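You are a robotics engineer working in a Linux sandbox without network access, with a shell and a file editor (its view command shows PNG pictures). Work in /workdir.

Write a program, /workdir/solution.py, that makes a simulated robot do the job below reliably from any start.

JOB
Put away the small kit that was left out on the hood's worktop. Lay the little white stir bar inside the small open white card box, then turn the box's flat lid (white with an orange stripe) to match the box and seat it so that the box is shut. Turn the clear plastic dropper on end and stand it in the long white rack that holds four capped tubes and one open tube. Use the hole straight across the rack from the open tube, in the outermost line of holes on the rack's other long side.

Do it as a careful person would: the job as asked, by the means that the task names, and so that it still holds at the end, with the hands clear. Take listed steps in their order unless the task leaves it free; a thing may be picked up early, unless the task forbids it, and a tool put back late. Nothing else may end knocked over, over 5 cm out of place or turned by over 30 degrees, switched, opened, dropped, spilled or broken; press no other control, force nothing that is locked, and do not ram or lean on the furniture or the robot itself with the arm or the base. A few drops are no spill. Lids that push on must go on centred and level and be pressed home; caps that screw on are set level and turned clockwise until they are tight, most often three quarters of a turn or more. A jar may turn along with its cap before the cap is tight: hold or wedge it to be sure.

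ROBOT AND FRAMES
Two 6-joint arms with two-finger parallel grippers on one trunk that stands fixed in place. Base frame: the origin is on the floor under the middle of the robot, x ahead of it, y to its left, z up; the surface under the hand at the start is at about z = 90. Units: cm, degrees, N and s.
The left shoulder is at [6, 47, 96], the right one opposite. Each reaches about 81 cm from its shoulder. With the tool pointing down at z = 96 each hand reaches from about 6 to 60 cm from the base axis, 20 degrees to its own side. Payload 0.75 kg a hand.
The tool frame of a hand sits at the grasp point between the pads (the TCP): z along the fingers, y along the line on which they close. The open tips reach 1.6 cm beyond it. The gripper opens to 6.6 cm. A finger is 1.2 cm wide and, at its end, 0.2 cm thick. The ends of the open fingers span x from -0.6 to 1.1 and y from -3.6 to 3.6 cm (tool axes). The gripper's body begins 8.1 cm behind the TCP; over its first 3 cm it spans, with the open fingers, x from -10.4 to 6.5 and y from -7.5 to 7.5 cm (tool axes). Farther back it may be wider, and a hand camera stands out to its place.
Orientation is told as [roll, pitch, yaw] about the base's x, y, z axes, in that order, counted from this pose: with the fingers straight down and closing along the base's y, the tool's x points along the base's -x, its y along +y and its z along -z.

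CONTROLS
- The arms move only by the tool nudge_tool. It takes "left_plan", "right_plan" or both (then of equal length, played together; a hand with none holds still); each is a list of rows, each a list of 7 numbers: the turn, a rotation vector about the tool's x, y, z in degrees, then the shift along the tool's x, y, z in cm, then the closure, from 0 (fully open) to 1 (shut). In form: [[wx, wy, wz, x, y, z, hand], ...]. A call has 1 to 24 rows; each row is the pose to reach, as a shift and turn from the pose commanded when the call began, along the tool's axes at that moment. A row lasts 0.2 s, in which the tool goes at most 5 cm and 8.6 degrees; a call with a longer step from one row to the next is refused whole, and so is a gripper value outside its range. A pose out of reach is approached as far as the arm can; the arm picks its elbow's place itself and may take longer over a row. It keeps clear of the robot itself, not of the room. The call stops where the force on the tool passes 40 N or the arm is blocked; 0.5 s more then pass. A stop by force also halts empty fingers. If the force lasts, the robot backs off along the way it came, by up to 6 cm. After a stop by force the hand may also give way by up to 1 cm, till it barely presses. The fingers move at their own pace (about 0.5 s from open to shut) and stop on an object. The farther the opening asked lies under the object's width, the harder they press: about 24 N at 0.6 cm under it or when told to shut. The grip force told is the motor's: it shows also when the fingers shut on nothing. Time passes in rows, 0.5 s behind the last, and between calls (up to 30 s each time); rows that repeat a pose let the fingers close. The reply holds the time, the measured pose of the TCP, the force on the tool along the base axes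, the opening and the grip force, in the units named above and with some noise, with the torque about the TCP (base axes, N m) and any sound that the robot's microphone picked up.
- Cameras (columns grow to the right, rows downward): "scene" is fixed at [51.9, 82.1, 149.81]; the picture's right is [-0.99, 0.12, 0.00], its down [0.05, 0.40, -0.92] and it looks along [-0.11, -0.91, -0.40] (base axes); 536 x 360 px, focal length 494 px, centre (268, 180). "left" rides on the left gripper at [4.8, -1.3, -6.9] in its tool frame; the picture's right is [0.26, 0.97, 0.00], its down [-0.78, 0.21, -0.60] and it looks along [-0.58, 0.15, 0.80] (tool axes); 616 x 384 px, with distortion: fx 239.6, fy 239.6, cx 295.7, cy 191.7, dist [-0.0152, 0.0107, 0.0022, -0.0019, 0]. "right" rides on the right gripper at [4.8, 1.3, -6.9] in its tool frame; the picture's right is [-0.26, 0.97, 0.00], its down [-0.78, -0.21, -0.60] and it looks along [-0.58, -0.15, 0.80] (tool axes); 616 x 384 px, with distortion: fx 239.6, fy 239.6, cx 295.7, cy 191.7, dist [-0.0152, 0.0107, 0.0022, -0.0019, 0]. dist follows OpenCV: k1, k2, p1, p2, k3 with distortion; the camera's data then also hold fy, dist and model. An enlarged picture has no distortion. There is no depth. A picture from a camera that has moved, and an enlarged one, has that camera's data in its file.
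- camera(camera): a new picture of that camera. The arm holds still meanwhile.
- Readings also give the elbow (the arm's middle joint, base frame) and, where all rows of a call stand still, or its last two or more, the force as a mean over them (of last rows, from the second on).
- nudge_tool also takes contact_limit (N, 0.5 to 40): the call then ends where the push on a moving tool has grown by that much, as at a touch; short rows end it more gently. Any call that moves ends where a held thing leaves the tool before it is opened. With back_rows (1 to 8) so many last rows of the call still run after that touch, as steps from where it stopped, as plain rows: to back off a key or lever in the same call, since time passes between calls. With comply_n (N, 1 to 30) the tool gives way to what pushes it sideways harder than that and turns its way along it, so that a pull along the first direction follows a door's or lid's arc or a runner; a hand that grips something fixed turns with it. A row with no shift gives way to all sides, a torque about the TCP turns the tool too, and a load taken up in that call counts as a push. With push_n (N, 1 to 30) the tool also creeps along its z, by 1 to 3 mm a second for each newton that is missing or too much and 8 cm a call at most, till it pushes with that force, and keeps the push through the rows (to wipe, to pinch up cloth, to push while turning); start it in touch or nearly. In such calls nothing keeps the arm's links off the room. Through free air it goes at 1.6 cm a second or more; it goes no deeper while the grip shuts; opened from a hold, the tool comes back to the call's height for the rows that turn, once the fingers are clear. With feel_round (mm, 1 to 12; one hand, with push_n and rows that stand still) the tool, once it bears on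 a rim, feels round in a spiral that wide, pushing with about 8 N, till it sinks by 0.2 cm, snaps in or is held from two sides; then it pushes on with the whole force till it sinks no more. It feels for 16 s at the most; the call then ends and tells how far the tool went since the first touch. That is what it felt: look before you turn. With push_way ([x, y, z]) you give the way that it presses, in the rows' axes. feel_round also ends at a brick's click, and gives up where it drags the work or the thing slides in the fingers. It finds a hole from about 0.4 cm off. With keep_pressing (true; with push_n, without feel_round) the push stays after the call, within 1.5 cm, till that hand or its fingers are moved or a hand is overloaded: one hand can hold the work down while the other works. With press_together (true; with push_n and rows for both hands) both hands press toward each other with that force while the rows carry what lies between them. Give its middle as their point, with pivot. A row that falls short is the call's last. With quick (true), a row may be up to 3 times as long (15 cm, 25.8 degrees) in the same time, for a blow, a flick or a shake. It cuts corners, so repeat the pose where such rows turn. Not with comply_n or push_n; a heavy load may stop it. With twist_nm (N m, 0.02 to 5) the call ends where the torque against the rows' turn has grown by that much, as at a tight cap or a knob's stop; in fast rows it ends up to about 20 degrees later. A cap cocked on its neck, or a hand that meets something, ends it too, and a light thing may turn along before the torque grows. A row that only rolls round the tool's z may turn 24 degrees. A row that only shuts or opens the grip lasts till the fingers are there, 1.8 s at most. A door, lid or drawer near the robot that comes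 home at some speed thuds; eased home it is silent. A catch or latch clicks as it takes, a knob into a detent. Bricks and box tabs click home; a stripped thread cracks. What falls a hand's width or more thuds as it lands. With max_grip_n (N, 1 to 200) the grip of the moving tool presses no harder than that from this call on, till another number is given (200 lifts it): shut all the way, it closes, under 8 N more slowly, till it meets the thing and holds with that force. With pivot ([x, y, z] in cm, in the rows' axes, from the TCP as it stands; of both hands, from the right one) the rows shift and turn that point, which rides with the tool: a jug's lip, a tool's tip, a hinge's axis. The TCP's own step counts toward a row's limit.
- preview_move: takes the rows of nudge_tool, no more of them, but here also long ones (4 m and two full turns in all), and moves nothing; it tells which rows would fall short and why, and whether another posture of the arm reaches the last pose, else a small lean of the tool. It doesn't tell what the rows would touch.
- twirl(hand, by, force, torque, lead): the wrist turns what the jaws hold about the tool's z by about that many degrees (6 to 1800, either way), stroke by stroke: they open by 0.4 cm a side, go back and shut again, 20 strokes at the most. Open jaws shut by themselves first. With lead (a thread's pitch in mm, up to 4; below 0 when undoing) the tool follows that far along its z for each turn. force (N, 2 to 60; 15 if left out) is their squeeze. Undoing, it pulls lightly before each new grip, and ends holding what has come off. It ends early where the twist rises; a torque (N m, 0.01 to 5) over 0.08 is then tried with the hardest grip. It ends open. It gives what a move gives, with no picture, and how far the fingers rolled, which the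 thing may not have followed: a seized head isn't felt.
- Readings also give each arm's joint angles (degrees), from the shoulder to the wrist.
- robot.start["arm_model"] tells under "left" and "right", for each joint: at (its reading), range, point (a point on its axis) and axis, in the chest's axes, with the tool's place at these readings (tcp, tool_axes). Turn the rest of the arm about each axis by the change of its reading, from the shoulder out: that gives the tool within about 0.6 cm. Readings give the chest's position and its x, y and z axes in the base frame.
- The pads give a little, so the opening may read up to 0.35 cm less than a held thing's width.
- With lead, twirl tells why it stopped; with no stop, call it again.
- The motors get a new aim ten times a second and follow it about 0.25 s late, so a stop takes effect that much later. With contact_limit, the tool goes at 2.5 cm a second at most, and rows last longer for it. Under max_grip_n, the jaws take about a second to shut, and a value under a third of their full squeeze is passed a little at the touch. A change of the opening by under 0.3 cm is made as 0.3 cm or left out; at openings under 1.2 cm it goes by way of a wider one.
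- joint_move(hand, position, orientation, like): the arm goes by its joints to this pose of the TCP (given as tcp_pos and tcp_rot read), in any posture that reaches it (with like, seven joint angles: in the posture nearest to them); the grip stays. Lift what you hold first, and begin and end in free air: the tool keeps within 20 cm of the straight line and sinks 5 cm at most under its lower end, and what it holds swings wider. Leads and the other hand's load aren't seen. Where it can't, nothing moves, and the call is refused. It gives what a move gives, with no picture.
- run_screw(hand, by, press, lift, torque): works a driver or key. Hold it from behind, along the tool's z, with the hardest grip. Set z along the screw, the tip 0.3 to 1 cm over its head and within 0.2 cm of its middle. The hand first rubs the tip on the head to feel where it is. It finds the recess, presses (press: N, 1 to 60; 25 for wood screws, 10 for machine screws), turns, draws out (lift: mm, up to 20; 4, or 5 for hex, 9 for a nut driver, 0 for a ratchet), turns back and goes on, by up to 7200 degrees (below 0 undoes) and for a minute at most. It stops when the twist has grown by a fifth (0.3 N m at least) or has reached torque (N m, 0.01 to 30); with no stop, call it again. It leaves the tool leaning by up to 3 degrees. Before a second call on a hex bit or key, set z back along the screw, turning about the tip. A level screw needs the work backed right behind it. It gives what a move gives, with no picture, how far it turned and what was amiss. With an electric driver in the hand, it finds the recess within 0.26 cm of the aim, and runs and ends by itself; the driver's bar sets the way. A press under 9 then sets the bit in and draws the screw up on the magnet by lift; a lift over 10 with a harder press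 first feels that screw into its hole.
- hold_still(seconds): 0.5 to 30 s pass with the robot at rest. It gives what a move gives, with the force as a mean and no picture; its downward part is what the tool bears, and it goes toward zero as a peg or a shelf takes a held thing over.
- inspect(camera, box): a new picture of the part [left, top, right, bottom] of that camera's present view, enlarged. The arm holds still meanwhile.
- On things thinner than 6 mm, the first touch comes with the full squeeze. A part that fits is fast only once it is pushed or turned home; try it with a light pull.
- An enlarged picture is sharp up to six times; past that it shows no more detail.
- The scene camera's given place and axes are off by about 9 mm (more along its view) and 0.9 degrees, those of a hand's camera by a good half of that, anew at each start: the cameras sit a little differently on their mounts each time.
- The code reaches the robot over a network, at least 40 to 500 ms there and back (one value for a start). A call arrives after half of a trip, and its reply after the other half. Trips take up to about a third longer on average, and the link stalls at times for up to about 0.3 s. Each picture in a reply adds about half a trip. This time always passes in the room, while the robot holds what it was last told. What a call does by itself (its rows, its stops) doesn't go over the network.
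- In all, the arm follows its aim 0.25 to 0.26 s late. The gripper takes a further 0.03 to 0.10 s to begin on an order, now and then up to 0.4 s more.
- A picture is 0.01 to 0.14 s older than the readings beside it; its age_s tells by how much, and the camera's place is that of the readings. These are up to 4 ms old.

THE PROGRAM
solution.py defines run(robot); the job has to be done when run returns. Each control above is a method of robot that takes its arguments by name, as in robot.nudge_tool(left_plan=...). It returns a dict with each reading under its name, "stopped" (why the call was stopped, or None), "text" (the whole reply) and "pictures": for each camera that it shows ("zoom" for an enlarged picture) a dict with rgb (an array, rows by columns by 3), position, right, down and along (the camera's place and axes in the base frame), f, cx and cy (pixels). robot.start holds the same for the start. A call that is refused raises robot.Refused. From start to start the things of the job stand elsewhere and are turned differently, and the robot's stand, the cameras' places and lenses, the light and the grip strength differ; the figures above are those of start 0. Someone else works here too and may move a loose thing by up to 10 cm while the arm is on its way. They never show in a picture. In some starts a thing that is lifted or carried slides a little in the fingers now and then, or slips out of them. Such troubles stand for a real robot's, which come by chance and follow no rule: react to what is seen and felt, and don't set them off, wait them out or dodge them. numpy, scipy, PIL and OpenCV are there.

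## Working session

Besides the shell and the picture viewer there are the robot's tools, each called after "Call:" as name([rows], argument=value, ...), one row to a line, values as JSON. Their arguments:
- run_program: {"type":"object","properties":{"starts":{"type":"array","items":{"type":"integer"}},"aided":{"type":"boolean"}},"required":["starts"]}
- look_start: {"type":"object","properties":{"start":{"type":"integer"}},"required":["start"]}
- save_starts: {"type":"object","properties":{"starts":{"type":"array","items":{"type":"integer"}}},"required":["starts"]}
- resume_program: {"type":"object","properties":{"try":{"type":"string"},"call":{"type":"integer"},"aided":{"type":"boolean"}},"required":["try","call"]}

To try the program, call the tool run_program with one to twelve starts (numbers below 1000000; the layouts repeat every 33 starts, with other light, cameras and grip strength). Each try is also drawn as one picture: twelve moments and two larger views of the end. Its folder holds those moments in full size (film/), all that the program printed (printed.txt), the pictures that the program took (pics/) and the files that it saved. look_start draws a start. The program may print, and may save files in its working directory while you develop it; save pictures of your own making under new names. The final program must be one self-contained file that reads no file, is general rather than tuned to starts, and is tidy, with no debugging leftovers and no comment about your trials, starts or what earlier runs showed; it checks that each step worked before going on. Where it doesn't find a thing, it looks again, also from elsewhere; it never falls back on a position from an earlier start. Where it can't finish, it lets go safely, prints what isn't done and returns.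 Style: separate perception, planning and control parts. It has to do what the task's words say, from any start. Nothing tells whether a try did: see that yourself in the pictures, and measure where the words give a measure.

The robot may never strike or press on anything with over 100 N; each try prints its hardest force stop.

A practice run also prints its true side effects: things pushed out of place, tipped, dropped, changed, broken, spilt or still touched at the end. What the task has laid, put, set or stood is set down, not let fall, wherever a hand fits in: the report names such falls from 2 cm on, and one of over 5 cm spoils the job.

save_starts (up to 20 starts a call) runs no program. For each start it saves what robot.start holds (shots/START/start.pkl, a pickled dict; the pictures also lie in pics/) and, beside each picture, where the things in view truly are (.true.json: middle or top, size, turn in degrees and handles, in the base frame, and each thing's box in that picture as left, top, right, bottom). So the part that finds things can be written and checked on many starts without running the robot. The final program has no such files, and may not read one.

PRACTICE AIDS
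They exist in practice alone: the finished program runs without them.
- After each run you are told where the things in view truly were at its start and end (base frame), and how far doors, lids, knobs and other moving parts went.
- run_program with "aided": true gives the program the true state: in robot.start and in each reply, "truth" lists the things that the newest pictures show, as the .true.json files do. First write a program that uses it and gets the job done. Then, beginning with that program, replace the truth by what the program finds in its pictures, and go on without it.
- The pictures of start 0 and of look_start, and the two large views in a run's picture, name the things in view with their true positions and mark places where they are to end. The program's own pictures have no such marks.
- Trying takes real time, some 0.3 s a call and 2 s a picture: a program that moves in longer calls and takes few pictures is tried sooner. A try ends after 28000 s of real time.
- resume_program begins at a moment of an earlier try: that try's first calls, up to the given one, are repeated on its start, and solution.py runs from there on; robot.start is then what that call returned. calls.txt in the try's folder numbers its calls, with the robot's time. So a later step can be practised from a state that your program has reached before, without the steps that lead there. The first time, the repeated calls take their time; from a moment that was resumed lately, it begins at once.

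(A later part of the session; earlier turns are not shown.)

```bash
cd /workdir; cat src/p7_job.py
```

```text
# ----------------------------------------------------------------------------------------------
# The job: looking, picking, placing and checking
# ----------------------------------------------------------------------------------------------

class Load(NamedTuple):
    """A thing in the fingers: its pose in the tool's frame, and the opening that it keeps."""
    shape: Shape
    pose: np.ndarray
    width: float

    def too_deep(self):
        """Whether the fingertips stand out so far under the lid that they would land on the box's rim."""
        tips = np.r_[finger(self.width, -1), finger(self.width, 1)]
        return self.shape is LID and apply(inverse(self.pose), tips)[:, 2].min() < -0.45


class Job:
    PATIENCE = 14

    def __init__(self, robot):
        self.pictures = {name: Picture(data) for name, data in robot.start["pictures"].items()}
        self.arms = {side: Arm(robot, self.first_estimate(robot.start, side)) for side in ("left", "right")}
        self.robot, self.looks, self.box_moves = robot, [], []
        self.misses = self.setbacks = self.rightings = 0
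        self.arm = self.cameras = self.world = self.planner = self.load = None

    def first_estimate(self, start, side):
        picture = self.pictures[side]
        estimate = Estimate(Kinematics(start, side), inverse(read_pose(start, side)) @ picture.told,
                            self.pictures["scene"].told)
        estimate.fingers = trace_fingers(picture, estimate.mount(), FULL_OPENING, search=True)
        estimate.solve()
        return estimate

    def find_hood(self):
        """Find the hood in the first pictures, or else with the arms drawn back out of the way."""
        hood = Hood.find(list(self.pictures.values()), 3.0)
        for fold in (HALF_FOLDED, FOLDED):
            if hood is None:
                for arm in self.arms.values():
                    arm.follow([[arm.joints[0], *fold, arm.joints[5]]])
                cameras = [Cameras(self.robot, arm.estimate) for arm in self.arms.values()]
                hood = Hood.find([cameras[0].scene()] + [camera.hand() for camera in cameras], 3.0)
        if hood is None:
            raise Missing("the hood's hotplate was not found")
        return hood

    def prepare(self):
        """Choose the arm that is nearer to the work, and fold the other one away."""
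        for arm in self.arms.values():
            arm.synchronise()
        hood = self.find_hood()
        idle, busy = ("right", "left") if hood.area()[:, 1].mean() > 25 else ("left", "right")
        self.arm, self.world = self.arms[idle], World(self.arms[idle].estimate, hood)
        self.fold()
        self.arm, self.world = self.arms[busy], World(self.arms[busy].estimate, hood)
        self.cameras = Cameras(self.robot, self.arm.estimate)
        self.planner = Planner(self.arm.kinematics, self.world)

    def survey(self):
        """Find all the things, and look at them closely enough to learn the arm's errors."""
        self.find(*self.world.missing)
        for shape in (RACK, RACK, DROPPER, LID, BOX):
            self.study(shape)

    # Moving

    def space(self, empty_opening=None, floor=Space.OVER_LOOSE_THINGS):
        arm, load, solids = self.arm, self.load, self.world.solids()
        if load is None:
            return Space(arm.kinematics, solids, floor, empty_opening or arm.opening)
        return Space(arm.kinematics, solids, floor, arm.opening, apply(load.pose, load.shape.cloud()))

    def travel(self, posture):
        space, here = self.space(), self.arm.joints
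        low = space.low_route(here, posture) if self.load else None
        way = space.route(here, posture) if low is None else low
        if way is None:
            raise Trouble("no free way was found")
        print("travel", "low" if low is not None else len(way))  # dbg
        self.arm.follow(way[1:], pace=1.8 if self.load else 2.5, corners=low is None)

    def go(self, tool):
        self.travel(self.arm.kinematics.solve(tool))

    def fold(self):
        waist, *_, roll = self.arm.joints
        self.travel(np.array([waist, *FOLDED, np.clip(roll, -90, 90)]))

    # Looking

    def lens(self):
        """The hand camera as it sits on the tool."""
        lens = copy.copy(self.pictures[self.arm.side])
        lens.pose, lens.free = self.arm.estimate.mount(), np.ones_like(lens.free)
        return lens

    def unloaded(self, picture):
        """The picture without the part that shows the load."""
        if self.load is None:
            return picture
        return picture.without([solid.cloud(1.2) for solid in
                                self.load.shape.solids(self.arm.tool @ self.load.pose)])

    def observe(self, shape):
        """Update the world from where the hand is, and tell whether the thing was seen."""
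        picture = self.cameras.hand()
        seen = self.world.follow(self.unloaded(picture))
        if shape in self.world.stays:
            enlarged = self.cameras.closer(picture, apply(self.world.pose(shape), shape.corners()))
            seen += self.world.follow(self.unloaded(enlarged), [shape]) if enlarged else []
        return shape in seen

    def face(self, points, distance):
        """Bring the hand camera to a fresh view of the points."""
        posture = plan_look(self.space(FULL_OPENING), self.lens(), points, self.arm.joints, distance,
                            self.looks[-6:])
        self.looks.append(posture)
        self.travel(posture)
        if self.load is None:
            self.arm.grip(FULL_OPENING)

    def study(self, shape):
        self.find(shape)
        self.face(apply(self.world.pose(shape), shape.corners()), 20.0 if shape is RACK else 17.0)
        return self.observe(shape)

    def scan(self, patches, distance):
        """Look at these patches of the worktop, and take up missing things that show there."""
        world, pictures = self.world, []
        for points in patches:
            self.face(points, distance)
            picture = self.cameras.hand()
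            enlarged = picture.glared(points) and self.cameras.closer(picture, points)
            pictures.append(self.unloaded(enlarged or picture))
            world.follow(pictures[-1])
        world.search(pictures, [LID, RACK, BOX])
        if world.hood.doubt:
            world.hood = Hood.find([world.estimate.aim(p) for p in pictures], 0.0, world.hood.pose) or world.hood
        world.search(pictures)

    def find(self, *needed):
        """Look for missing things near their last places, then all over, until the needed are found."""
        world = self.world
        for shape in list(world.missing):
            if shape in world.last_seen and shape in world.missing:
                around = apply(world.last_seen.pop(shape), grid([-6, 0, 6], [-6, 0, 6], [0]))
                self.scan([around, around], 20.0)
        for _ in range(3):
            if set(needed) & set(world.missing):
                self.scan(world.hood.patches(with_rack=RACK in world.missing), 24.0)
        for shape in set(needed) & set(world.missing):
            raise Missing(f"the {shape.name} was not found")

    def confirm(self, shape):
        """See the thing from here or from a better place, or else count it as missing."""
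        world = self.world
        for look in (self.observe, self.study):
            if shape in world.missing or look(shape):
                return
        if shape in world.stays:
            world.lose(shape, world.pose(shape))

    def box_is_filled(self):
        for _ in range(2):
            if self.study(BOX):
                box, picture = self.world.pose(BOX), self.cameras.hand()
                if BOX.holds_bar(self.cameras.closer(picture, apply(box, BOX.corners())) or picture, box):
                    return True
        return False

    def dropper_in_rack(self):
        """The dropper's pose in its hole, as seen from both sides; or else it counts as missing."""
        world, pictures = self.world, []
        self.find(RACK)
        mouth = world.hole(RACK.size[2])
        world.planted = [Solid(pose(None, mouth), (0, 0, 10.5), (0.5, 5.5), 0.5)]
        self.arm.grip(FULL_OPENING)
        for side in (-1, 1):
            self.travel(plan_profile(self.space(), mouth, side, self.arm.joints))
            pictures.append(self.cameras.hand())
        standing = DROPPER.standing(pictures, mouth, RACK.size[2] - RACK.FLOOR)
        if standing is not None:
            world.remove(DROPPER)
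        elif DROPPER not in world.missing:
            world.lose(DROPPER, pose(None, mouth))
        return standing

    def watch_load(self, just_lifted=False):
        """Check that the load is still held, and measure how it sits in the fingers."""
        shape, held, width = self.load
        if self.arm.opening < 0.5 * width:
            raise Trouble(f"the {shape.name} has left the fingers")
        if shape is LID or (shape is DROPPER and just_lifted):
            picture = self.cameras.hand()
            picture.pose = self.arm.estimate.mount()
            measure = trace_held_lid if shape is LID else trace_held_dropper
            self.load = Load(shape, measure(picture, held), width)

    # Picking and placing

    def near_to_pick(self, shape, place):
        """Bring the fingers over the thing, with a last look at it, and return the grip to use."""
        arm, world = self.arm, self.world
        for _ in range(5):
            self.find(shape, place.host)
            lying, (_, grip) = world.pose(shape), self.planner.transfer(shape, place, arm.joints)
            layout = world.layout(shape, BOX)
            if grip is None or world.askew(shape):
                raise Trouble(f"no grip takes the {shape.name} to its place")
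            back = -APPROACH * downward(lying @ grip)
            arm.grip(FULL_OPENING if shape in (LID, BOX) else 4.0)
            self.travel(plan_hover(self.space(), self.lens(), apply(lying, shape.corners()),
                                   shifted(lying @ grip, back), arm.tool))
            for watched in [shape] if world.aboard(LID) else layout:
                self.confirm(watched)
            if world.still(layout):
                arm.grip(GRASPS[shape].opening)
                self.go(shifted(world.pose(shape) @ grip, back))
                self.observe(shape)
                if world.still(layout):
                    return grip
        raise Trouble(f"the {shape.name} could not be seen from close by")

    def pick(self, shape, place):
        """Take the thing with a grip that suits its place; tell whether it lay on the box."""
        self.misses += 1
        arm, world, grasp, grip = self.arm, self.world, GRASPS[shape], self.near_to_pick(shape, place)
        lying, aboard = world.pose(shape), world.aboard(shape)
        goal, way = lying @ grip, downward(lying @ grip)
        for height in (1.8, 0.7) if grasp.on_worktop else (1.8, 0.0):
            self.lower(shifted(goal, -height * way), TIPS)
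        height = arm.touch(goal, way, lowest=0.1 if aboard else -1.0) if grasp.on_worktop else 0.0
        print("touch", height, arm.miss(goal))  # dbg
        if height > 0.6:
            raise Trouble(f"the fingers met something above the {shape.name}")
        if aboard:
            arm.relax()
        self.pinch(shape, shifted(lying, 0.0 if aboard else height * UP), grip)
        arm.line(shifted(goal, -(1.2 if aboard else grasp.lift) * way), learn=False)
        self.watch_load(just_lifted=True)
        return aboard

    def pinch(self, shape, lying, grip):
        """Shut the fingers on the thing, and make sure that they have it."""
        arm, world, grasp = self.arm, self.world, GRASPS[shape]
        world.handled.add(shape)
        arm.grip(0.0, grasp.force)
        print("width", arm.opening)  # dbg
        if arm.opening > grasp.widths[1]:
            arm.relax()
            arm.grip(0.0)
            print("Width again", arm.opening)  # dbg
        if not grasp.widths[0] < arm.opening < grasp.widths[1]:
            arm.grip(grasp.opening)
            world.lose(shape, lying)
            raise Trouble(f"the fingers missed the {shape.name}")
        self.load = Load(shape, centred(inverse(arm.tool) @ lying, apply(grip, TIPS)), arm.opening)
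        self.misses = 0
        world.remove(shape)

    def right_dropper(self, leaning, place):
        """Take the dropper by its stem where it leans in its hole, and turn it upright."""
        arm, world = self.arm, self.world
        found = self.planner.regrip(leaning, arm.joints)
        if found is None:
            raise Trouble("no grip rights the leaning dropper")
        leaning, grip = found
        arm.grip(3.0)
        self.go(shifted(leaning @ grip, place.retreat(leaning @ grip)))
        arm.settle(leaning @ grip)
        self.pinch(DROPPER, leaning, grip)
        world.planted = []
        arm.line(shifted(self.aim_load(place, arm.tool), 0.6 * UP), pace=0.3, learn=False)

    def lower(self, goal, point):
        """Go down to a tool pose through what should be free air."""
        self.arm.line(goal, learn=False)
        if self.arm.miss(goal, point)[2] < -0.7:
            raise Trouble("the hand was held up on its way down")
        self.arm.settle(goal, point=point)

    def aim_load(self, place, keep=None):
        _, goal = self.planner.placing(self.load.shape, place, inverse(self.load.pose), self.arm.joints, keep)
        if goal is None:
            raise Trouble(f"the {self.load.shape.name} cannot be brought to its place as it is held")
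        return goal

    def near_to_place(self, place):
        """Carry the load over its place, with a last look at both, and return the tool's goal."""
        world, host = self.world, place.host
        if host is None:
            self.go(shifted(self.aim_load(place), place.rise * UP))
            self.watch_load()
            return self.aim_load(place, self.arm.tool)
        for _ in range(5):
            self.find(host)
            goal, layout = self.aim_load(place), world.layout(host)
            self.travel(plan_hover(self.space(), self.lens(), place.landmarks(world),
                                   shifted(goal, place.rise * UP), self.arm.tool))
            self.watch_load()
            self.confirm(host)
            if world.still(layout):
                goal = self.aim_load(place, goal)
                self.go(shifted(goal, place.rise * UP))
                self.watch_load()
                self.observe(host)
                if world.still(layout):
                    return self.aim_load(place, goal)
        raise Trouble(f"the {host.name} keeps moving")

    def set_down(self, place, there=False):
        """Carry the load to its place, unless it is there, and lower it; the pose at which it bears."""
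        arm = self.arm
        goal = self.aim_load(place, arm.tool) if there else self.near_to_place(place)
        point = apply(self.load.pose, self.load.shape.lead)
        for height in place.steps[-1:] if there else place.steps:
            self.lower(shifted(goal, height * UP), point)
        print("above", arm.miss(goal, point))  # dbg
        height = arm.touch(goal, -UP, point) if place.bears else 0.0
        print("touch", height, arm.miss(goal, point))  # dbg
        return shifted(goal, height * UP)

    def nestle(self, place, seated):
        """Lift the dropper's tip, lay its stem against the hole's corner, and set the tip down again."""
        arm, tip = self.arm, apply(self.load.pose, DROPPER.lead)
        arm.settle(shifted(seated, 0.6 * UP), point=tip)
        seated = shifted(seated, 0.5 * place.corner(self.world))
        arm.line(shifted(seated, 0.6 * UP), pace=0.2, learn=False)
        print("nestled", arm.miss(seated, tip))  # dbg
        return shifted(seated, arm.touch(seated, -UP, tip) * UP)

    def let_go(self, place, seated):
        """Open the fingers gently and back off."""
        arm, (shape, held, width) = self.arm, self.load
        for opening in (width + 0.4, width + place.release):
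            arm.grip(opening)
        self.load, resting = None, place.resting(self.world, seated @ held)
        if resting is not None:
            self.world.put(shape, resting)
        arm.line(shifted(arm.tool, place.retreat(arm.tool)), learn=False)

    def put(self, place):
        seated = self.set_down(place)
        if place.bears:
            self.arm.relax()
        self.let_go(place, seated)

    def press_home(self, seated):
        """Press the lid down on the box; it snaps as it takes hold."""
        arm = self.arm
        arm.line(shifted(seated, -1.4 * UP), pace=0.3, learn=False)
        print("pressed", arm.miss(seated, self.load.pose[:3, 3]), arm.snapped)  # dbg
        arm.relax()
        if not arm.snapped:
            raise Trouble("the lid has not snapped home")

    def lay_down(self):
        """Put the load on a part of the worktop close by that is free as far as is known."""
        shape, here = self.load.shape, levelled(self.arm.tool @ self.load.pose)
        self.world.wary = False
        try:
            spots, costs = self.planner.free_spots(shape)
            if self.planner.gap(shape, here) > 0.3:
                spots, costs = np.r_[spots, [here]], np.r_[costs, 0.0]
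            self.put(OnTable(shape, spots, costs + abs(difference(spots, here)) @ [0.2, 0.2, 0, 0, 0, 0.02]))
        finally:
            self.world.wary = True

    def recover(self):
        """Get back into free air after a trouble, and keep a load only if it is worth another try."""
        arm, load = self.arm, self.load
        if load and load.shape is LID and arm.snapped:
            return
        if load and arm.opening < 0.5 * load.width:
            self.world.lose(load.shape, arm.tool @ load.pose)
            self.load = load = None
        room = self.space(floor=0.0).clearance(arm.joints[None])[0]
        arm.rise(7.0 if load and load.shape is DROPPER and room < 0.3 else np.clip(4 - room, 0, 3.5))
        self.setbacks = self.setbacks + 1 if load else 0
        if load:
            self.watch_load()
            if load.shape in (BOX, DROPPER) or self.load.too_deep() or self.setbacks > 2:
                self.lay_down()

    # The three steps

    def make_room(self, steps):
        """Shift the box a little if it lies too awkwardly for the steps to come."""
        world = self.world
        self.find(BOX, *(shape for shape, _ in steps))
        if world.askew(LID) or world.aboard(LID):
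            return
        before = world.pose(BOX)
        home = displaced(before, -sum(self.box_moves, np.zeros(6)))
        place = self.planner.box_shift(home, steps, self.arm.joints) if len(self.box_moves) < 3 else None
        if place:
            self.box_moves.append(np.zeros(6))
            self.pick(BOX, place)
            self.put(place)
            self.study(BOX)
            self.box_moves[-1] = difference(world.pose(BOX), before)

    def free_lid(self):
        """Draw the lid to a better spot if it leans on something or is hard to get at."""
        arm, world = self.arm, self.world
        awkward = (world.askew(LID) or self.misses > 1
                   or self.planner.transfer(LID, OnBox(), arm.joints)[0] > 12 or FORCE_DRAG())
        drag = self.planner.lid_drag(arm.joints) if awkward else None
        if drag is not None:
            print("Drag", drag[1][:3, 3] - drag[0][:3, 3])  # dbg
            (start, end), lying, self.misses = drag, world.pose(LID), 0
            arm.grip(0.0, GRASPS[LID].force)
            self.go(shifted(start, APPROACH * UP))
            world.handled.add(LID)
            world.lose(LID, shifted(lying, (end - start)[:3, 3] / 2))
            self.lower(shifted(start, 0.8 * UP), TIPS)
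            arm.touch(start, -UP)
            arm.wipe(start, end, 0.5 + tilt(lying) / 80)
            print("wiped", arm.miss(end))  # dbg
            arm.rise(APPROACH)

    def lay_bar(self):
        world = self.world
        if self.load is None:
            if BAR in world.handled and BAR in world.missing and self.box_is_filled():
                return world.remove(BAR)
            self.make_room([(BAR, InBox()), (LID, OnBox())])
            self.pick(BAR, InBox())
        self.put(InBox())
        if not self.box_is_filled():
            world.lose(BAR, self.arm.tool)
            raise Trouble("the stir bar is not in the box")

    def seat_lid(self):
        arm, world, place, there = self.arm, self.world, OnBox(), False
        if self.load is None and not arm.snapped:
            self.find(LID, BOX)
            if not world.aboard(LID):
                self.free_lid()
            self.make_room([(LID, place)])
            there = self.pick(LID, place)
            if self.load.too_deep():
                raise Trouble("the lid sits too deep in the fingers")
        if not arm.snapped:
            self.press_home(self.set_down(place, there))
        if self.load:
            self.let_go(place, arm.tool)
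        world.remove(BOX)

    def fetch_dropper(self, place):
        """Take the dropper, after laying it down anew if no good grip takes it straight to its place."""
        self.find(DROPPER, RACK)
        self.world.planted = []
        cost, _ = self.planner.transfer(DROPPER, place, self.arm.joints)
        stopover = self.planner.stopover(DROPPER, place, self.arm.joints) if cost > 4 else None
        if stopover and self.planner.transfer(DROPPER, stopover, self.arm.joints)[0] + 1 < cost:
            self.pick(DROPPER, stopover)
            self.put(stopover)
        self.pick(DROPPER, place)

    def stand_dropper(self):
        world, place, leaning = self.world, InRack(), None
        if self.load is None and DROPPER in world.handled and DROPPER not in world.stays:
            leaning = self.dropper_in_rack()
            if DROPPER.upright(leaning):
                return
        if leaning is not None:
            self.rightings += 1
            if self.rightings > 4:
                return print("The dropper stands in its hole, but it leans.")
            self.right_dropper(leaning, place)
        elif self.load is None:
            self.fetch_dropper(place)
        self.let_go(place, self.nestle(place, self.set_down(place, there=leaning is not None)))
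        if not DROPPER.upright(self.dropper_in_rack()):
            raise Trouble("the dropper does not stand upright in its hole")

    def withdraw(self):
        """Put down what is still held, and take the arm out of the way."""
        if self.load:
            self.lay_down()
        self.fold()

    def attempt(self, step):
        """Do a step, and try again after a trouble as long as there is patience left."""
        patience = self.PATIENCE
        while True:
            try:
                if patience < self.PATIENCE and self.arm:
                    self.recover()
                return step()
            except Trouble as trouble:
                patience -= self.PATIENCE / 2 if isinstance(trouble, Missing) else 1
                if patience <= 0:
                    raise
                print(f"Trying again: {trouble}.")


def run(robot):
    job = Job(robot)
    steps = [("laying the stir bar in the box", job.lay_bar),
             ("shutting the box with its lid", job.seat_lid),
             ("standing the dropper in the rack", job.stand_dropper)]
    try:
        job.attempt(job.prepare)
        job.attempt(job.survey)
        while steps:
            job.attempt(steps[0][1])
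            del steps[0]
    except Trouble as trouble:
        print(f"Giving up, as {trouble}. Not done: {', '.join(name for name, _ in steps)}.")
    try:
        if job.arm:
            job.attempt(job.withdraw)
    except Trouble as trouble:
        print(f"The arm could not be taken out of the way, as {trouble}.")
```

```bash
cd /workdir; cat src/p5_planning.py
```

```text
# ----------------------------------------------------------------------------------------------
# Planning: free space, ways through it, and the choice of looks, grips and places
# ----------------------------------------------------------------------------------------------

SWING = np.array([0.9, 0.9, 0.6, 0.25, 0.35, 0.15])     # cm of travel to a degree of each joint
FOLDED, HALF_FOLDED = (-45, 115, 0, 110), (-22, 102, 0, 100)
APPROACH = 3.5

# Balls (x, y, z, radius) round the gripper's rail, its two cameras and the wrist.
PALM = np.array([(0, y, -10.0, 2.3) for y in (-5.6, -2.8, 0, 2.8, 5.6)]
                + [(-8.1, 0, -10.4, 3.0), (-4.5, 0, -11.5, 2.2), (5.2, 1.4, -8, 1.6),
                   (5.2, -1.4, -8, 1.6), (3.2, 0, -9.8, 2.0)]
                + [(0, 0, z, 3.5) for z in (-13.5, -17, -20)])


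def finger(opening, side, z=(1.6, 1.1, 0.6, 0.1, -0.4, -1.0, -1.8, -2.7, -3.7, -5.0, -6.5)):
    """Points on the four long edges of one finger."""
    z = np.asarray(z)
    back, front, thick = (np.interp(z, [-6.5, -3.7, -1.0, 1.6], values) for values in
                          ([-2.4, -2.1, -1.1, -0.2], [2.4, 1.9, 1.35, 0.8], [3.3, 2.5, 1.35, 0.2]))
    return np.concatenate([np.c_[x, side * (opening / 2 + y), z]
                           for x in (back, front) for y in (0 * z, thick)])


class Space:
    """Where one arm may be, given the solids, the gripper's opening and the points of a load.

    The `floor` is the height over the worktop that the fingers and the load have to keep.
    """
    GAP = 1.3
    TOUCHING, OVER_LOOSE_THINGS = -1.0, 2.0

    def __init__(self, kinematics, solids, floor, opening, load=np.zeros((0, 3))):
        self.kinematics, self.solids, self.floor = kinematics, solids, floor
        self.outlines = [finger(opening, -1), finger(opening, 1), load]
        points = np.concatenate(self.outlines)
        self.balls = np.r_[PALM, np.c_[points, np.zeros(len(points))]]

    def gaps(self, q):
        """For each posture, the arm's gap to the floor and its gap to the nearest solid."""
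        elbow, fore, tool = self.kinematics.chain(q)
        links = [(fore[:, :3, 3], elbow, 3.3), (elbow, self.kinematics.shoulder + 0 * elbow, 3.8)]
        points = np.concatenate([apply(tool, self.balls[:, :3])] + [
            np.linspace(start, end, 9, endpoint=False, axis=1) for start, end, _ in links], 1)
        radii = np.r_[self.balls[:, 3], np.repeat([radius for *_, radius in links], 9)]
        floor = TABLE + np.where(radii > 0, radii + max(self.floor, 0.6), self.floor)
        return np.c_[(points[..., 2] - floor).min(1),
                     np.min([(solid.distance(points) - radii).min(1) for solid in self.solids], axis=0)]

    def clearance(self, q):
        return self.gaps(q).min(1)

    def exposure(self, tools):
        """How bad a fall of the load would be: worse from higher up, and onto other things."""
        if not len(self.outlines[2]):
            return np.zeros(tools.shape[:-2])
        points = apply(tools, self.outlines[2][::3])
        below = points * [1, 1, 0] + (TABLE + 0.1) * UP
        over = np.min([solid.distance(below) for solid in self.solids], axis=0) < 0.5
        return 0.3 * (points[..., 2].min(-1) - TABLE) + 3 * over.mean(-1)

    def strain(self, q):
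        """How near postures are to a limit or a singularity; infinite if too near."""
        bend = q[..., 2] - self.kinematics.crank
        room = np.stack([(bend - 20) / 18, (q[..., 4] - 15) / 15, (121 - q[..., 4]) / 10,
                         (155 - abs(q[..., 3])) / 45, (166 - abs(q[..., 5])) / 20,
                         (66 - q[..., 1]) / 8, (150 - q[..., 2]) / 15], -1)
        cost = (np.maximum(1 - room, 0) ** 2) @ [3.0, 1.5, 1.0, 1.0, 1.0, 1.0, 1.0]
        return np.where((room > 0).all(-1), cost, np.inf)

    def rank(self, tools, backs, costs, near, count=1):
        """The cheapest tool poses that can be reached in a line from `backs` behind them."""
        backs = np.broadcast_to(backs, (len(tools), 3))
        q = self.kinematics.solve(shifted(tools[:, None], [[0], [0.2], [0.5], [1]] * backs[:, None]))
        costs = (costs + self.strain(q).max(1) + 0.003 * (abs(q[:, -1] - near) @ SWING)
                 + np.where(abs(np.diff(q, axis=1)).max((1, 2)) < 30, 0, np.inf))
        order = [i for i in np.argsort(costs) if np.isfinite(costs[i])]
        found = []
        for first in range(0, len(order), 100):
            batch = order[first:first + 100]
            if len(found) >= count and costs[batch[0]] > found[count - 1][0]:
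                break
            gap = self.clearance(q[batch].reshape(-1, 6)).reshape(len(batch), -1).min(1)
            found += [(costs[i] + 4 * max(0.5 - g, 0) ** 2, i) for i, g in zip(batch, gap) if g > 0]
            found.sort()
        return found[:count]

    def route(self, start, goal):
        """Postures from start to goal with free straight moves between them, or None."""
        ends = np.array([start, goal])
        tools = self.kinematics.forward(ends)
        raised = self.kinematics.solve(np.concatenate(
            [shifted(tools, d * way) for d in (2, 4, 8, 13) for way in (UP, -tools[:, :3, 2])]))
        folded = np.array([[waist, *fold, roll] for waist in np.linspace(start[0], goal[0], 3)
                           for fold in (FOLDED, HALF_FOLDED) for roll in ends[:, 5]])
        rng = np.random.default_rng(0)
        mixed = start + rng.uniform(-0.1, 1.1, (900, 6)) * (goal - start)
        mixed += rng.uniform(0.1, 1, (900, 1)) * rng.normal([0, -18, 18, 0, 0, 0],
                                                            [12, 14, 18, 20, 18, 30], (900, 6))
        for extra in (raised, np.r_[raised, folded, mixed[:60]], np.r_[raised, folded, mixed[60:300]],
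                      np.r_[raised, folded, mixed[300:]]):
            extra = extra[np.isfinite(self.strain(extra))]
            way = self.connect(np.r_[ends, extra[self.clearance(extra) > self.GAP]])
            if way is not None:
                return way
        return None

    def low_route(self, start, goal, count=400):
        """A way of two straight legs on which the load is least exposed, or None."""
        ends, rng = np.array([start, goal]), np.random.default_rng(0)
        first, last = self.kinematics.forward(ends)
        part = rng.uniform(0.0, 0.9, (count, 1))
        rotation = self.kinematics.forward(start + part * (goal - start))[:, :3, :3]
        upward = unit(np.einsum("nij,nj->ni", rotation, (1 - part) * first[2, :3] + part * last[2, :3]))
        righting = unit(np.cross(upward, UP)) * np.degrees(np.arccos(np.clip(upward[:, 2:], -1, 1)))
        vias = pose(from_rotvec(righting) @ rotation, (1 - part) * first[:3, 3] + part * last[:3, 3]
                    + rng.uniform(0, 1, (count, 1)) * rng.normal([0, 0, 1.5], [7, 7, 2], (count, 3)))
        along = np.linspace(0, 1, 9)[1:, None, None]
        tools = np.concatenate([displaced(first, along * difference(vias, first)),
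                                displaced(vias, along * difference(last, vias))])
        q = np.concatenate([np.tile(start, (1, count, 1)), self.kinematics.solve(tools)])
        steps = abs(np.diff(q, axis=0))
        costs = ((steps @ SWING) * (1 + self.exposure(tools))).sum(0) + 10 * self.strain(q[1:]).max(0)
        costs = np.where((steps < 25).all((0, 2)), costs, np.inf)
        for i in np.argsort(costs)[:np.isfinite(costs).sum()]:
            if self.passable(np.linspace(q[:-1, i], q[1:, i], 3, axis=1).reshape(-1, 6), ends):
                return q[:, i]
        return None

    def passable(self, q, ends):
        """Whether these postures keep their distance, which may be less near the ends of their way."""
        places = self.kinematics.forward(ends)[:, :3, 3]
        away = np.linalg.norm(self.kinematics.forward(q)[:, None, :3, 3] - places, axis=2)
        needed = np.minimum(self.GAP, (self.gaps(ends) - 0.3 + [0.3, 0.15] * away[..., None]).min(1))
        return all((self.gaps(q[::step]) > needed[::step]).all() for step in (7, 1))

    def connect(self, nodes):
        """The shortest free way through the nodes from the first to the second, or None."""
        lengths = np.linalg.norm((nodes[:, None] - nodes) * SWING, axis=2)
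        lengths = lengths * (1 + lengths / 150) + 6.0

        def free(a, b):
            count = 2 + int(abs(nodes[a] - nodes[b]) @ SWING)
            return self.passable(np.linspace(nodes[a], nodes[b], count), nodes[:2])

        checked = set()
        for _ in range(500):
            distance, before = dijkstra(lengths, indices=0, return_predecessors=True)
            if not np.isfinite(distance[1]):
                break
            way = [1]
            while way[0] != 0:
                way.insert(0, before[way[0]])
            for a, b in zip(way, way[1:]):
                if (a, b) not in checked and not free(a, b):
                    lengths[a, b] = lengths[b, a] = np.inf
                    break
                checked.add((a, b))
            else:
                return nodes[way]
        return None


def best_look(space, lens, tools, costs, points, near):
    """The posture, among these tool poses, from which the hand camera best sees the points."""
    lens = lens.without(space.outlines)
    lens.free = cv2.erode(lens.free, np.ones((15, 15)), borderValue=0)
    hidden = 1 - lens.shows(apply(inverse(tools), points)).mean(1)
    eyes, centre = apply(tools, lens.eye[None])[:, 0], points.mean(0)
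    sight = np.linspace(eyes, centre + 0 * eyes, 10, axis=1)[:, :-2]
    blocked = np.min([s.distance(sight).min(1) + s.margin for s in space.solids], axis=0) < 0.5
    slant = np.degrees(np.arccos(unit(eyes - centre)[:, 2]))
    costs = costs + 10 * hidden + 5 * blocked + (slant / 35) ** 2 + (slant / 54) ** 8 + space.exposure(tools)
    found = space.rank(tools, -1.2 * UP, costs, near)
    if not found:
        raise Trouble("no place to look from can be reached")
    return space.kinematics.solve(tools[found[0][1]])


def plan_look(space, lens, points, near, distance, avoid=()):
    """A posture for a look at the points from about that distance, unlike those to avoid."""
    centre = points.mean(0)
    outward = heading(centre - space.kinematics.shoulder)
    swing, lean, spin, ahead, aside, scale = grid(
        [-30, 0, 30], [0, 12, 24, 36, 48], np.arange(-150, 151, 30), [-0.15, -0.35],
        [-0.6, -0.1, 0.4], [0.8, 1.0, 1.3]).T
    rotation = turn(2, outward + swing) @ turn(1, -lean) @ turn(2, spin) @ DOWN
    target = lens.eye + distance * scale[:, None] * unit(np.c_[ahead, aside, np.ones_like(ahead)])
    tools = pose(rotation, centre - (rotation @ target[..., None])[..., 0])
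    wrists, costs = space.kinematics.solve(tools)[:, 3:], 3 * np.log(scale) ** 2
    for other in avoid:
        costs = costs + 1.5 * np.exp(-(np.linalg.norm(wrists - other[3:], axis=1) / 40) ** 2)
    return best_look(space, lens, tools, costs, points, near)


def plan_hover(space, lens, points, goal, here):
    """A posture close to the tool pose `goal`, and turned like it, for a last look at the points."""
    ahead, aside, back, rise = grid([-9, -7, -5, -3, -1.5, 0, 1.5], [-8, -6, -4, -2, 0, 2, 4, 6, 8],
                                    [0, 3, 6, 9], [0.5, 2, 4, 7]).T
    shifts = np.c_[ahead, aside, -back] @ goal[:3, :3].T + rise[:, None] * UP
    tools = shifted(goal, shifts)
    costs = 0.3 * np.linalg.norm(shifts, axis=1)
    if len(space.outlines[2]):
        costs += 0.15 * np.linalg.norm((tools - here)[:, :3, 3], axis=1)
    return best_look(space, lens, tools, costs, points, space.kinematics.solve(goal))


def plan_profile(space, mouth, side, near):
    """A low posture to one side of a hole, from which the hand camera sees what stands in it."""
    swing, dip, back, rise = grid([6, 12, 18, 24, 30], [25, 35, 45], [7, 9, 12], [2, 4, 6]).T
    outward = heading(mouth - space.kinematics.shoulder)
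    rotation = turn(2, outward / 2 + side * swing) @ turn(1, dip - 90) @ DOWN
    tools = pose(rotation, mouth + rise[:, None] * UP - back[:, None] * rotation[:, :, 2])
    found = space.rank(tools, -1.2 * UP, 0.1 * (back + rise - swing) + 0.03 * dip, near)
    if not found:
        raise Trouble("no place to look at the rack from can be reached")
    return space.kinematics.solve(tools[found[0][1]])


def downward(tools):
    """The steepest way down that stays in the plane between the fingers."""
    across = tools[..., :3, 1]
    return unit(across * across[..., 2:] - UP)


class Grasp:
    """The ways to pinch a thing across the x of one of its seats, with the fingertips down at it.

    The tool leans along the seat (with its camera uppermost where positive) and rolls round it.
    """

    def __init__(self, widths, opening, force, seats, seat_costs, height, lean, roll, lift=3.6):
        self.widths, self.opening, self.force, self.lift = widths, opening, force, lift
        self.on_worktop = not seats[:, 2, 3].any()
        spin, lean, roll = grid([0, 180], np.arange(-lean, lean + 1, 6), np.arange(-roll, roll + 1, 6)).T
        grips = pose(turn(2, spin) @ turn(0, roll) @ turn(1, lean) @ DOWN, height * UP) @ pose(None, -TIPS)
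        lowest = apply(grips, np.r_[finger(opening, -1), finger(opening, 1)])[..., 2].min(1)
        way = downward(grips)
        self.grips = (seats[:, None] @ shifted(grips, way * lowest[:, None] / -way[:, 2:])).reshape(-1, 4, 4)
        self.costs = np.add.outer(seat_costs, (lean / 45) ** 2 + (roll / 12) ** 2).ravel()


def along(*places):
    return pose(None, np.outer(places, X))


WALLS = np.array([pose(turn(2, heading(half)), middle - BOX.WALL / 2 * out + 1.6 * UP)
                  for middle, half, out in sides(*BOX.size[:2])])
GRASPS = {
    BAR: Grasp((0.6, 1.15), 2.1, 14.0, along(0), [0], 0.5, 42, 30),
    LID: Grasp((3.8, 4.3), 5.4, 14.0, along(0, -0.8, 0.8, -1.6, 1.6), [0, 0.3, 0.3, 1.1, 1.1], 0.15, 48, 0),
    DROPPER: Grasp((0.25, 0.85), 1.7, 12.0, along(1.3, 0.2, -1.0, -2.2, 2.8, 4.2),
                   [0, 0.1, 0.3, 0.5, 0.5, 1], 0.5, 42, 30),
    BOX: Grasp((0.12, 0.55), 1.3, 6.0, WALLS, [0, 0, 0, 0], 0.0, 42, 6, lift=1.4),
}
PRESSES = Grasp((0, 0), 0.0, 0.0, pose(turn(2, np.arange(0, 180, 30))), np.zeros(6), 0.0, 48, 12)


class Place:
    """Where a thing is to be put: in or on its `host`, which it nears from `rise` cm above."""
    host, rise, steps, bears, release = None, 1.7, (0.6,), True, 1.0

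    def tools(self, world, grips):
        """For each grip, tool poses that hold the thing in place, and their costs."""
        raise NotImplementedError

    def landmarks(self, world):
        return apply(world.pose(BOX), grid([-4, 0, 4], [-2.5, 0, 2.5], [1.5, 2.7]))

    def resting(self, world, T):
        """Where a thing that is let go in pose T comes to lie."""
        return levelled(T)

    def retreat(self, tool):
        return -APPROACH * downward(tool)


class InBox(Place):
    """The bar, as low in the box as the fingers fit."""
    host, rise, steps, bears, release = BOX, 2.8, (1.5, 0.0), False, 0.4

    def resting(self, world, T):
        return None

    def tools(self, world, grips):
        yaw, pitch, roll = grid([-20, 0, 20, 160, 180, 200], [-12, 0, 12], np.arange(-48, 49, 8)).T
        goals = pose(turn(2, yaw) @ turn(1, pitch) @ turn(0, roll)) @ inverse(BAR.axis)
        tools = goals @ grips[:, None]
        steps = np.arange(1.6, -2.0, -0.2)
        points = apply(tools, np.concatenate([finger(BAR.size[1] + 0.4, side, steps) for side in (-1, 1)]))
        outside = (abs(points[..., :2]) > np.array(BOX.size[:2]) / 2 - BOX.WALL - 0.15).any(-1)
        needed = (np.where(outside, BOX.size[2] + 0.1, BOX.WALL + 0.1) - points[..., 2]).max(-1)
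        resting = BOX.WALL + BAR.size[2] / 2
        height = np.maximum(needed, resting + 0.15 + 1.5 * abs(np.sin(np.radians(pitch))))
        costs = 2 * (height - resting) ** 2 + (wrap(yaw, 180) / 30) ** 2 + (pitch / 20) ** 2
        return (world.pose(BOX) @ shifted(tools, height[..., None] * UP),
                np.where(height - resting < 1.8, costs, np.inf))


class OnBox(Place):
    """The lid on the box: level, or at need leaning on one side of the rim."""
    host, rise, steps, release = BOX, 1.5, (0.5,), 1.2

    def resting(self, world, T):
        return levelled(T, BOX.size[2])

    def tools(self, world, grips):
        yaw, pitch, roll = grid([0, 180], [-6, 0, 6], np.arange(-18, 19, 3)).T
        pivot = np.c_[np.sign(pitch) * BOX.size[0] / 2, -np.sign(roll) * BOX.size[1] / 2, 0 * yaw]
        goals = (pose(turn(2, yaw), BOX.size[2] * UP) @ pose(turn(1, pitch) @ turn(0, roll), pivot)
                 @ pose(None, -pivot))
        tools = world.pose(BOX) @ goals @ grips[:, None]
        return tools, np.broadcast_to(0.6 * (abs(roll) + abs(pitch)), tools.shape[:2])


class InRack(Place):
    """The dropper, tip down, in the outermost hole across from the open tube.

    It is laid into one corner of the hole and inclined a little, the way that the fingers open,
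    so that it comes to rest without a jolt that would make its tip skid.
    """
    host, rise, steps, release = RACK, 6.7, (6.0, 4.2, 2.7, 0.7), 2.8
    CORNER, INCLINE = unit([-1.0, -1.0, 0.0]), np.array([-2.7, -0.5, 0.0])

    def landmarks(self, world):
        return world.hole(RACK.size[2]) + grid([-4, 0, 4], [-1, 3], [0]) @ world.pose(RACK)[:3, :3].T

    def resting(self, world, T):
        return None

    def retreat(self, tool):
        return -5.0 * tool[:3, 2]

    def corner(self, world):
        return world.pose(RACK)[:3, :3] @ self.CORNER

    def tools(self, world, grips):
        upright = (pose(from_rotvec(np.cross(UP, world.pose(RACK)[:3, :3] @ self.INCLINE)), world.hole())
                   @ pose(turn(2, np.arange(0, 360, 6)) @ turn(1, 90), DROPPER.TIP * UP))
        tools = upright @ inverse(DROPPER.axis) @ grips[:, None]
        dip, camera_below = np.degrees(np.arcsin(-tools[..., 2, 2])), tools[..., 2, 0] < 0
        over = apply(tools, finger(0.0, 1))[..., 2].min(-1) - TABLE - RACK.size[2]
        costs = ((dip - 40) / 15) ** 2 + 2 * np.maximum(1.6 - over, 0) ** 2
        return tools, np.where(camera_below & (dip > 5), costs, np.inf)


class OnTable(Place):
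    """Any of these poses on the worktop; a round thing may be rolled about its axis."""

    def __init__(self, shape, spots, costs):
        rolls = np.arange(-24, 25, 12) if isinstance(shape, Rod) else np.zeros(1)
        axis = getattr(shape, "axis", np.eye(4))
        self.spots = (spots[:, None] @ axis @ pose(turn(0, rolls)) @ inverse(axis)).reshape(-1, 4, 4)
        self.costs = np.repeat(costs, len(rolls))

    def tools(self, world, grips):
        tools = self.spots @ grips[:, None]
        return tools, self.costs + (np.degrees(np.arcsin(tools[..., 2, 1])) / 12) ** 2


class Planner:
    """Chooses grips and places in the world as it is known."""

    def __init__(self, kinematics, world):
        self.kinematics, self.world = kinematics, world

    def space(self, opening, *but):
        return Space(self.kinematics, self.world.solids(*but), Space.TOUCHING, opening)

    def placing(self, shape, place, grip, near, stay=None):
        """The cheapest tool pose that puts the thing in its place: (cost, pose), or (inf, None)."""
        (tools,), (costs,) = place.tools(self.world, grip[None])
        if stay is not None:
            costs = costs + 0.1 * np.linalg.norm(difference(tools, stay)[:, 3:], axis=1)
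        space = self.space(GRASPS[shape].widths[1] + 0.65, shape, None if place.host is RACK else place.host)
        found = space.rank(tools, place.rise * UP, costs, near)
        return (found[0][0], tools[found[0][1]]) if found else (np.inf, None)

    def transfers(self, shape, sources, source_costs, place, near, count=1):
        """The cheapest ways from one of these poses to the place: (cost, source, grip) each."""
        grasp = GRASPS[shape]
        space = self.space(grasp.opening, shape, BOX if self.world.aboard(shape) else None)
        at_least = np.concatenate([
            (costs + space.strain(self.kinematics.solve(tools))).min(1)
            for tools, costs in (place.tools(self.world, part) for part in np.array_split(grasp.grips, 20))])
        useful = np.argsort(grasp.costs + at_least)[:40 + 2000 // len(sources)]
        picks, at_least = (sources[:, None] @ grasp.grips[useful]).reshape(-1, 4, 4), at_least[useful]
        found = space.rank(picks, -APPROACH * downward(picks),
                           (source_costs[:, None] + grasp.costs[useful] + at_least).ravel(), near,
                           150 + 6 * count)
        ways, extra = {}, {}
        for cost, i in found:
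            source, k = divmod(i, len(useful))
            if len(ways) >= count and cost > sorted(ways.values())[count - 1][0]:
                break
            if k not in extra:
                extra[k] = self.placing(shape, place, grasp.grips[useful[k]], near)[0] - at_least[k]
            if cost + extra[k] < ways.get(source, (np.inf,))[0]:
                ways[source] = (cost + extra[k], source, useful[k])
        return sorted(ways.values())[:count]

    def transfer(self, shape, place, near):
        """The cost of taking a thing from where it is to the place, and the grip: or (inf, None)."""
        ways = self.transfers(shape, self.world.pose(shape)[None], np.zeros(1), place, near)
        return (ways[0][0], GRASPS[shape].grips[ways[0][2]]) if ways else (np.inf, None)

    def regrip(self, leaning, near):
        """The leaning dropper's pose, spun about its axis, and a grip that stands it upright; or None."""
        spun = leaning @ DROPPER.axis @ pose(turn(0, np.arange(0, 360, 15))) @ inverse(DROPPER.axis)
        ways = self.transfers(DROPPER, spun, np.zeros(len(spun)), InRack(), near)
        return (spun[ways[0][1]], GRASPS[DROPPER].grips[ways[0][2]] @ pose(None, 0.4 * UP)) if ways else None

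    def gap(self, shape, poses):
        """How far the thing would be from all else in each of these poses."""
        points = apply(poses, shape.cloud())
        return np.min([solid.distance(points).min(-1) for solid in self.world.solids(shape)], axis=0)

    def free_spots(self, shape):
        """Level poses on the worktop where the thing lies well clear of all else, and their costs."""
        (x0, y0), (x1, y1) = self.world.hood.area()
        spots = flat(*grid(np.arange(x0 + 3, x1, 3), np.arange(y0 + 3, y1 - 6, 3), np.arange(0, 360, 15)).T)
        gap = self.gap(shape, spots)
        return spots[gap > 1.5], 0.4 * np.maximum(4.5 - gap[gap > 1.5], 0)

    def stopover(self, shape, place, near):
        """Spots on the worktop from which a second grip takes the thing to its place, or None."""
        spots, costs = self.free_spots(shape)
        ways = self.transfers(shape, spots, costs, place, near, 120)
        if not ways:
            return None
        costs, sources, _ = zip(*ways)
        return OnTable(shape, spots[list(sources)], np.array(costs))

    def lid_drag(self, near):
        """Tool poses between which shut fingertips draw the lid to where it can be taken, or None."""
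        lying, space = self.world.pose(LID), self.space(0.0, LID)
        distance, bearing = grid([2.5, 4.0, 6.0, 9.0], np.arange(0, 360, 30)).T
        shifts = distance[:, None] * turn(2, bearing)[:, :, 0]
        ways = shifted(levelled(lying), np.linspace(0, shifts, 7))
        gaps = self.gap(LID, ways)
        usable = np.flatnonzero((gaps[-1] > 1.0) & (gaps > np.minimum(gaps[0] - 0.1, 0.5)).all(0))
        costs = 0.2 * distance + 0.4 * np.maximum(4.5 - gaps[-1], 0) - 8 * unit(shifts) @ lying[:3, 2]
        low_part = np.r_[np.clip(-6 * lying[2, :2], -1, 1) * [1.2, 0.5], LID.size[2]]
        starts = shifted(PRESSES.grips, apply(lying, low_part))
        sinking = (apply(lying, low_part)[2] - TABLE - LID.size[2]) * UP
        options = self.transfers(LID, ways[-1, usable], costs[usable], OnBox(), near, 8) if len(usable) else []
        for _, source, _ in options:
            ends = shifted(starts, shifts[usable[source]] - sinking)
            q = self.kinematics.solve(ends)
            found = space.rank(starts, APPROACH * UP,
                               np.where(space.clearance(q) > 0, PRESSES.costs + space.strain(q), np.inf), near)
            if found:
                return starts[found[0][1]], ends[found[0][1]]
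        return None

    def box_shift(self, home, steps, near):
        """A small shift of the box that eases these (shape, place) steps enough, or None."""
        def cost(T, shape, place):
            trial = copy.copy(self.world)
            trial.stays = {**self.world.stays, BOX: Stay(BOX, T)}
            if shape is LID:
                trial.stays.pop(BAR, None)
            return min(Planner(self.kinematics, trial).transfer(shape, place, near)[0], 40.0)

        now = self.world.pose(BOX)
        present = [cost(now, *step) for step in steps]
        if present[-1] < 3.5 and present[0] < 7:
            return None
        distance, bearing, yaw = grid([1.8, 3.6], np.arange(0, 360, 30), [-20, 0, 20]).T
        spots = pose(turn(2, yaw) @ home[:3, :3], home[:3, 3] + distance[:, None] * turn(2, bearing)[:, :, 0])
        costs = 0.3 * distance + 0.02 * abs(yaw) + np.where(self.gap(BOX, spots) > 0.4, 0, np.inf)
        for step, count in zip(steps[::-1], (len(spots), 10)):
            kept = [i for i in np.argsort(costs)[:count] if np.isfinite(costs[i])]
            spots, costs = spots[kept], costs[kept] + [cost(T, *step) for T in spots[kept]]
        place = OnTable(BOX, spots, costs) if len(spots) else None
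        return place if place and self.transfer(BOX, place, near)[0] + 1.0 < sum(present) else None
```

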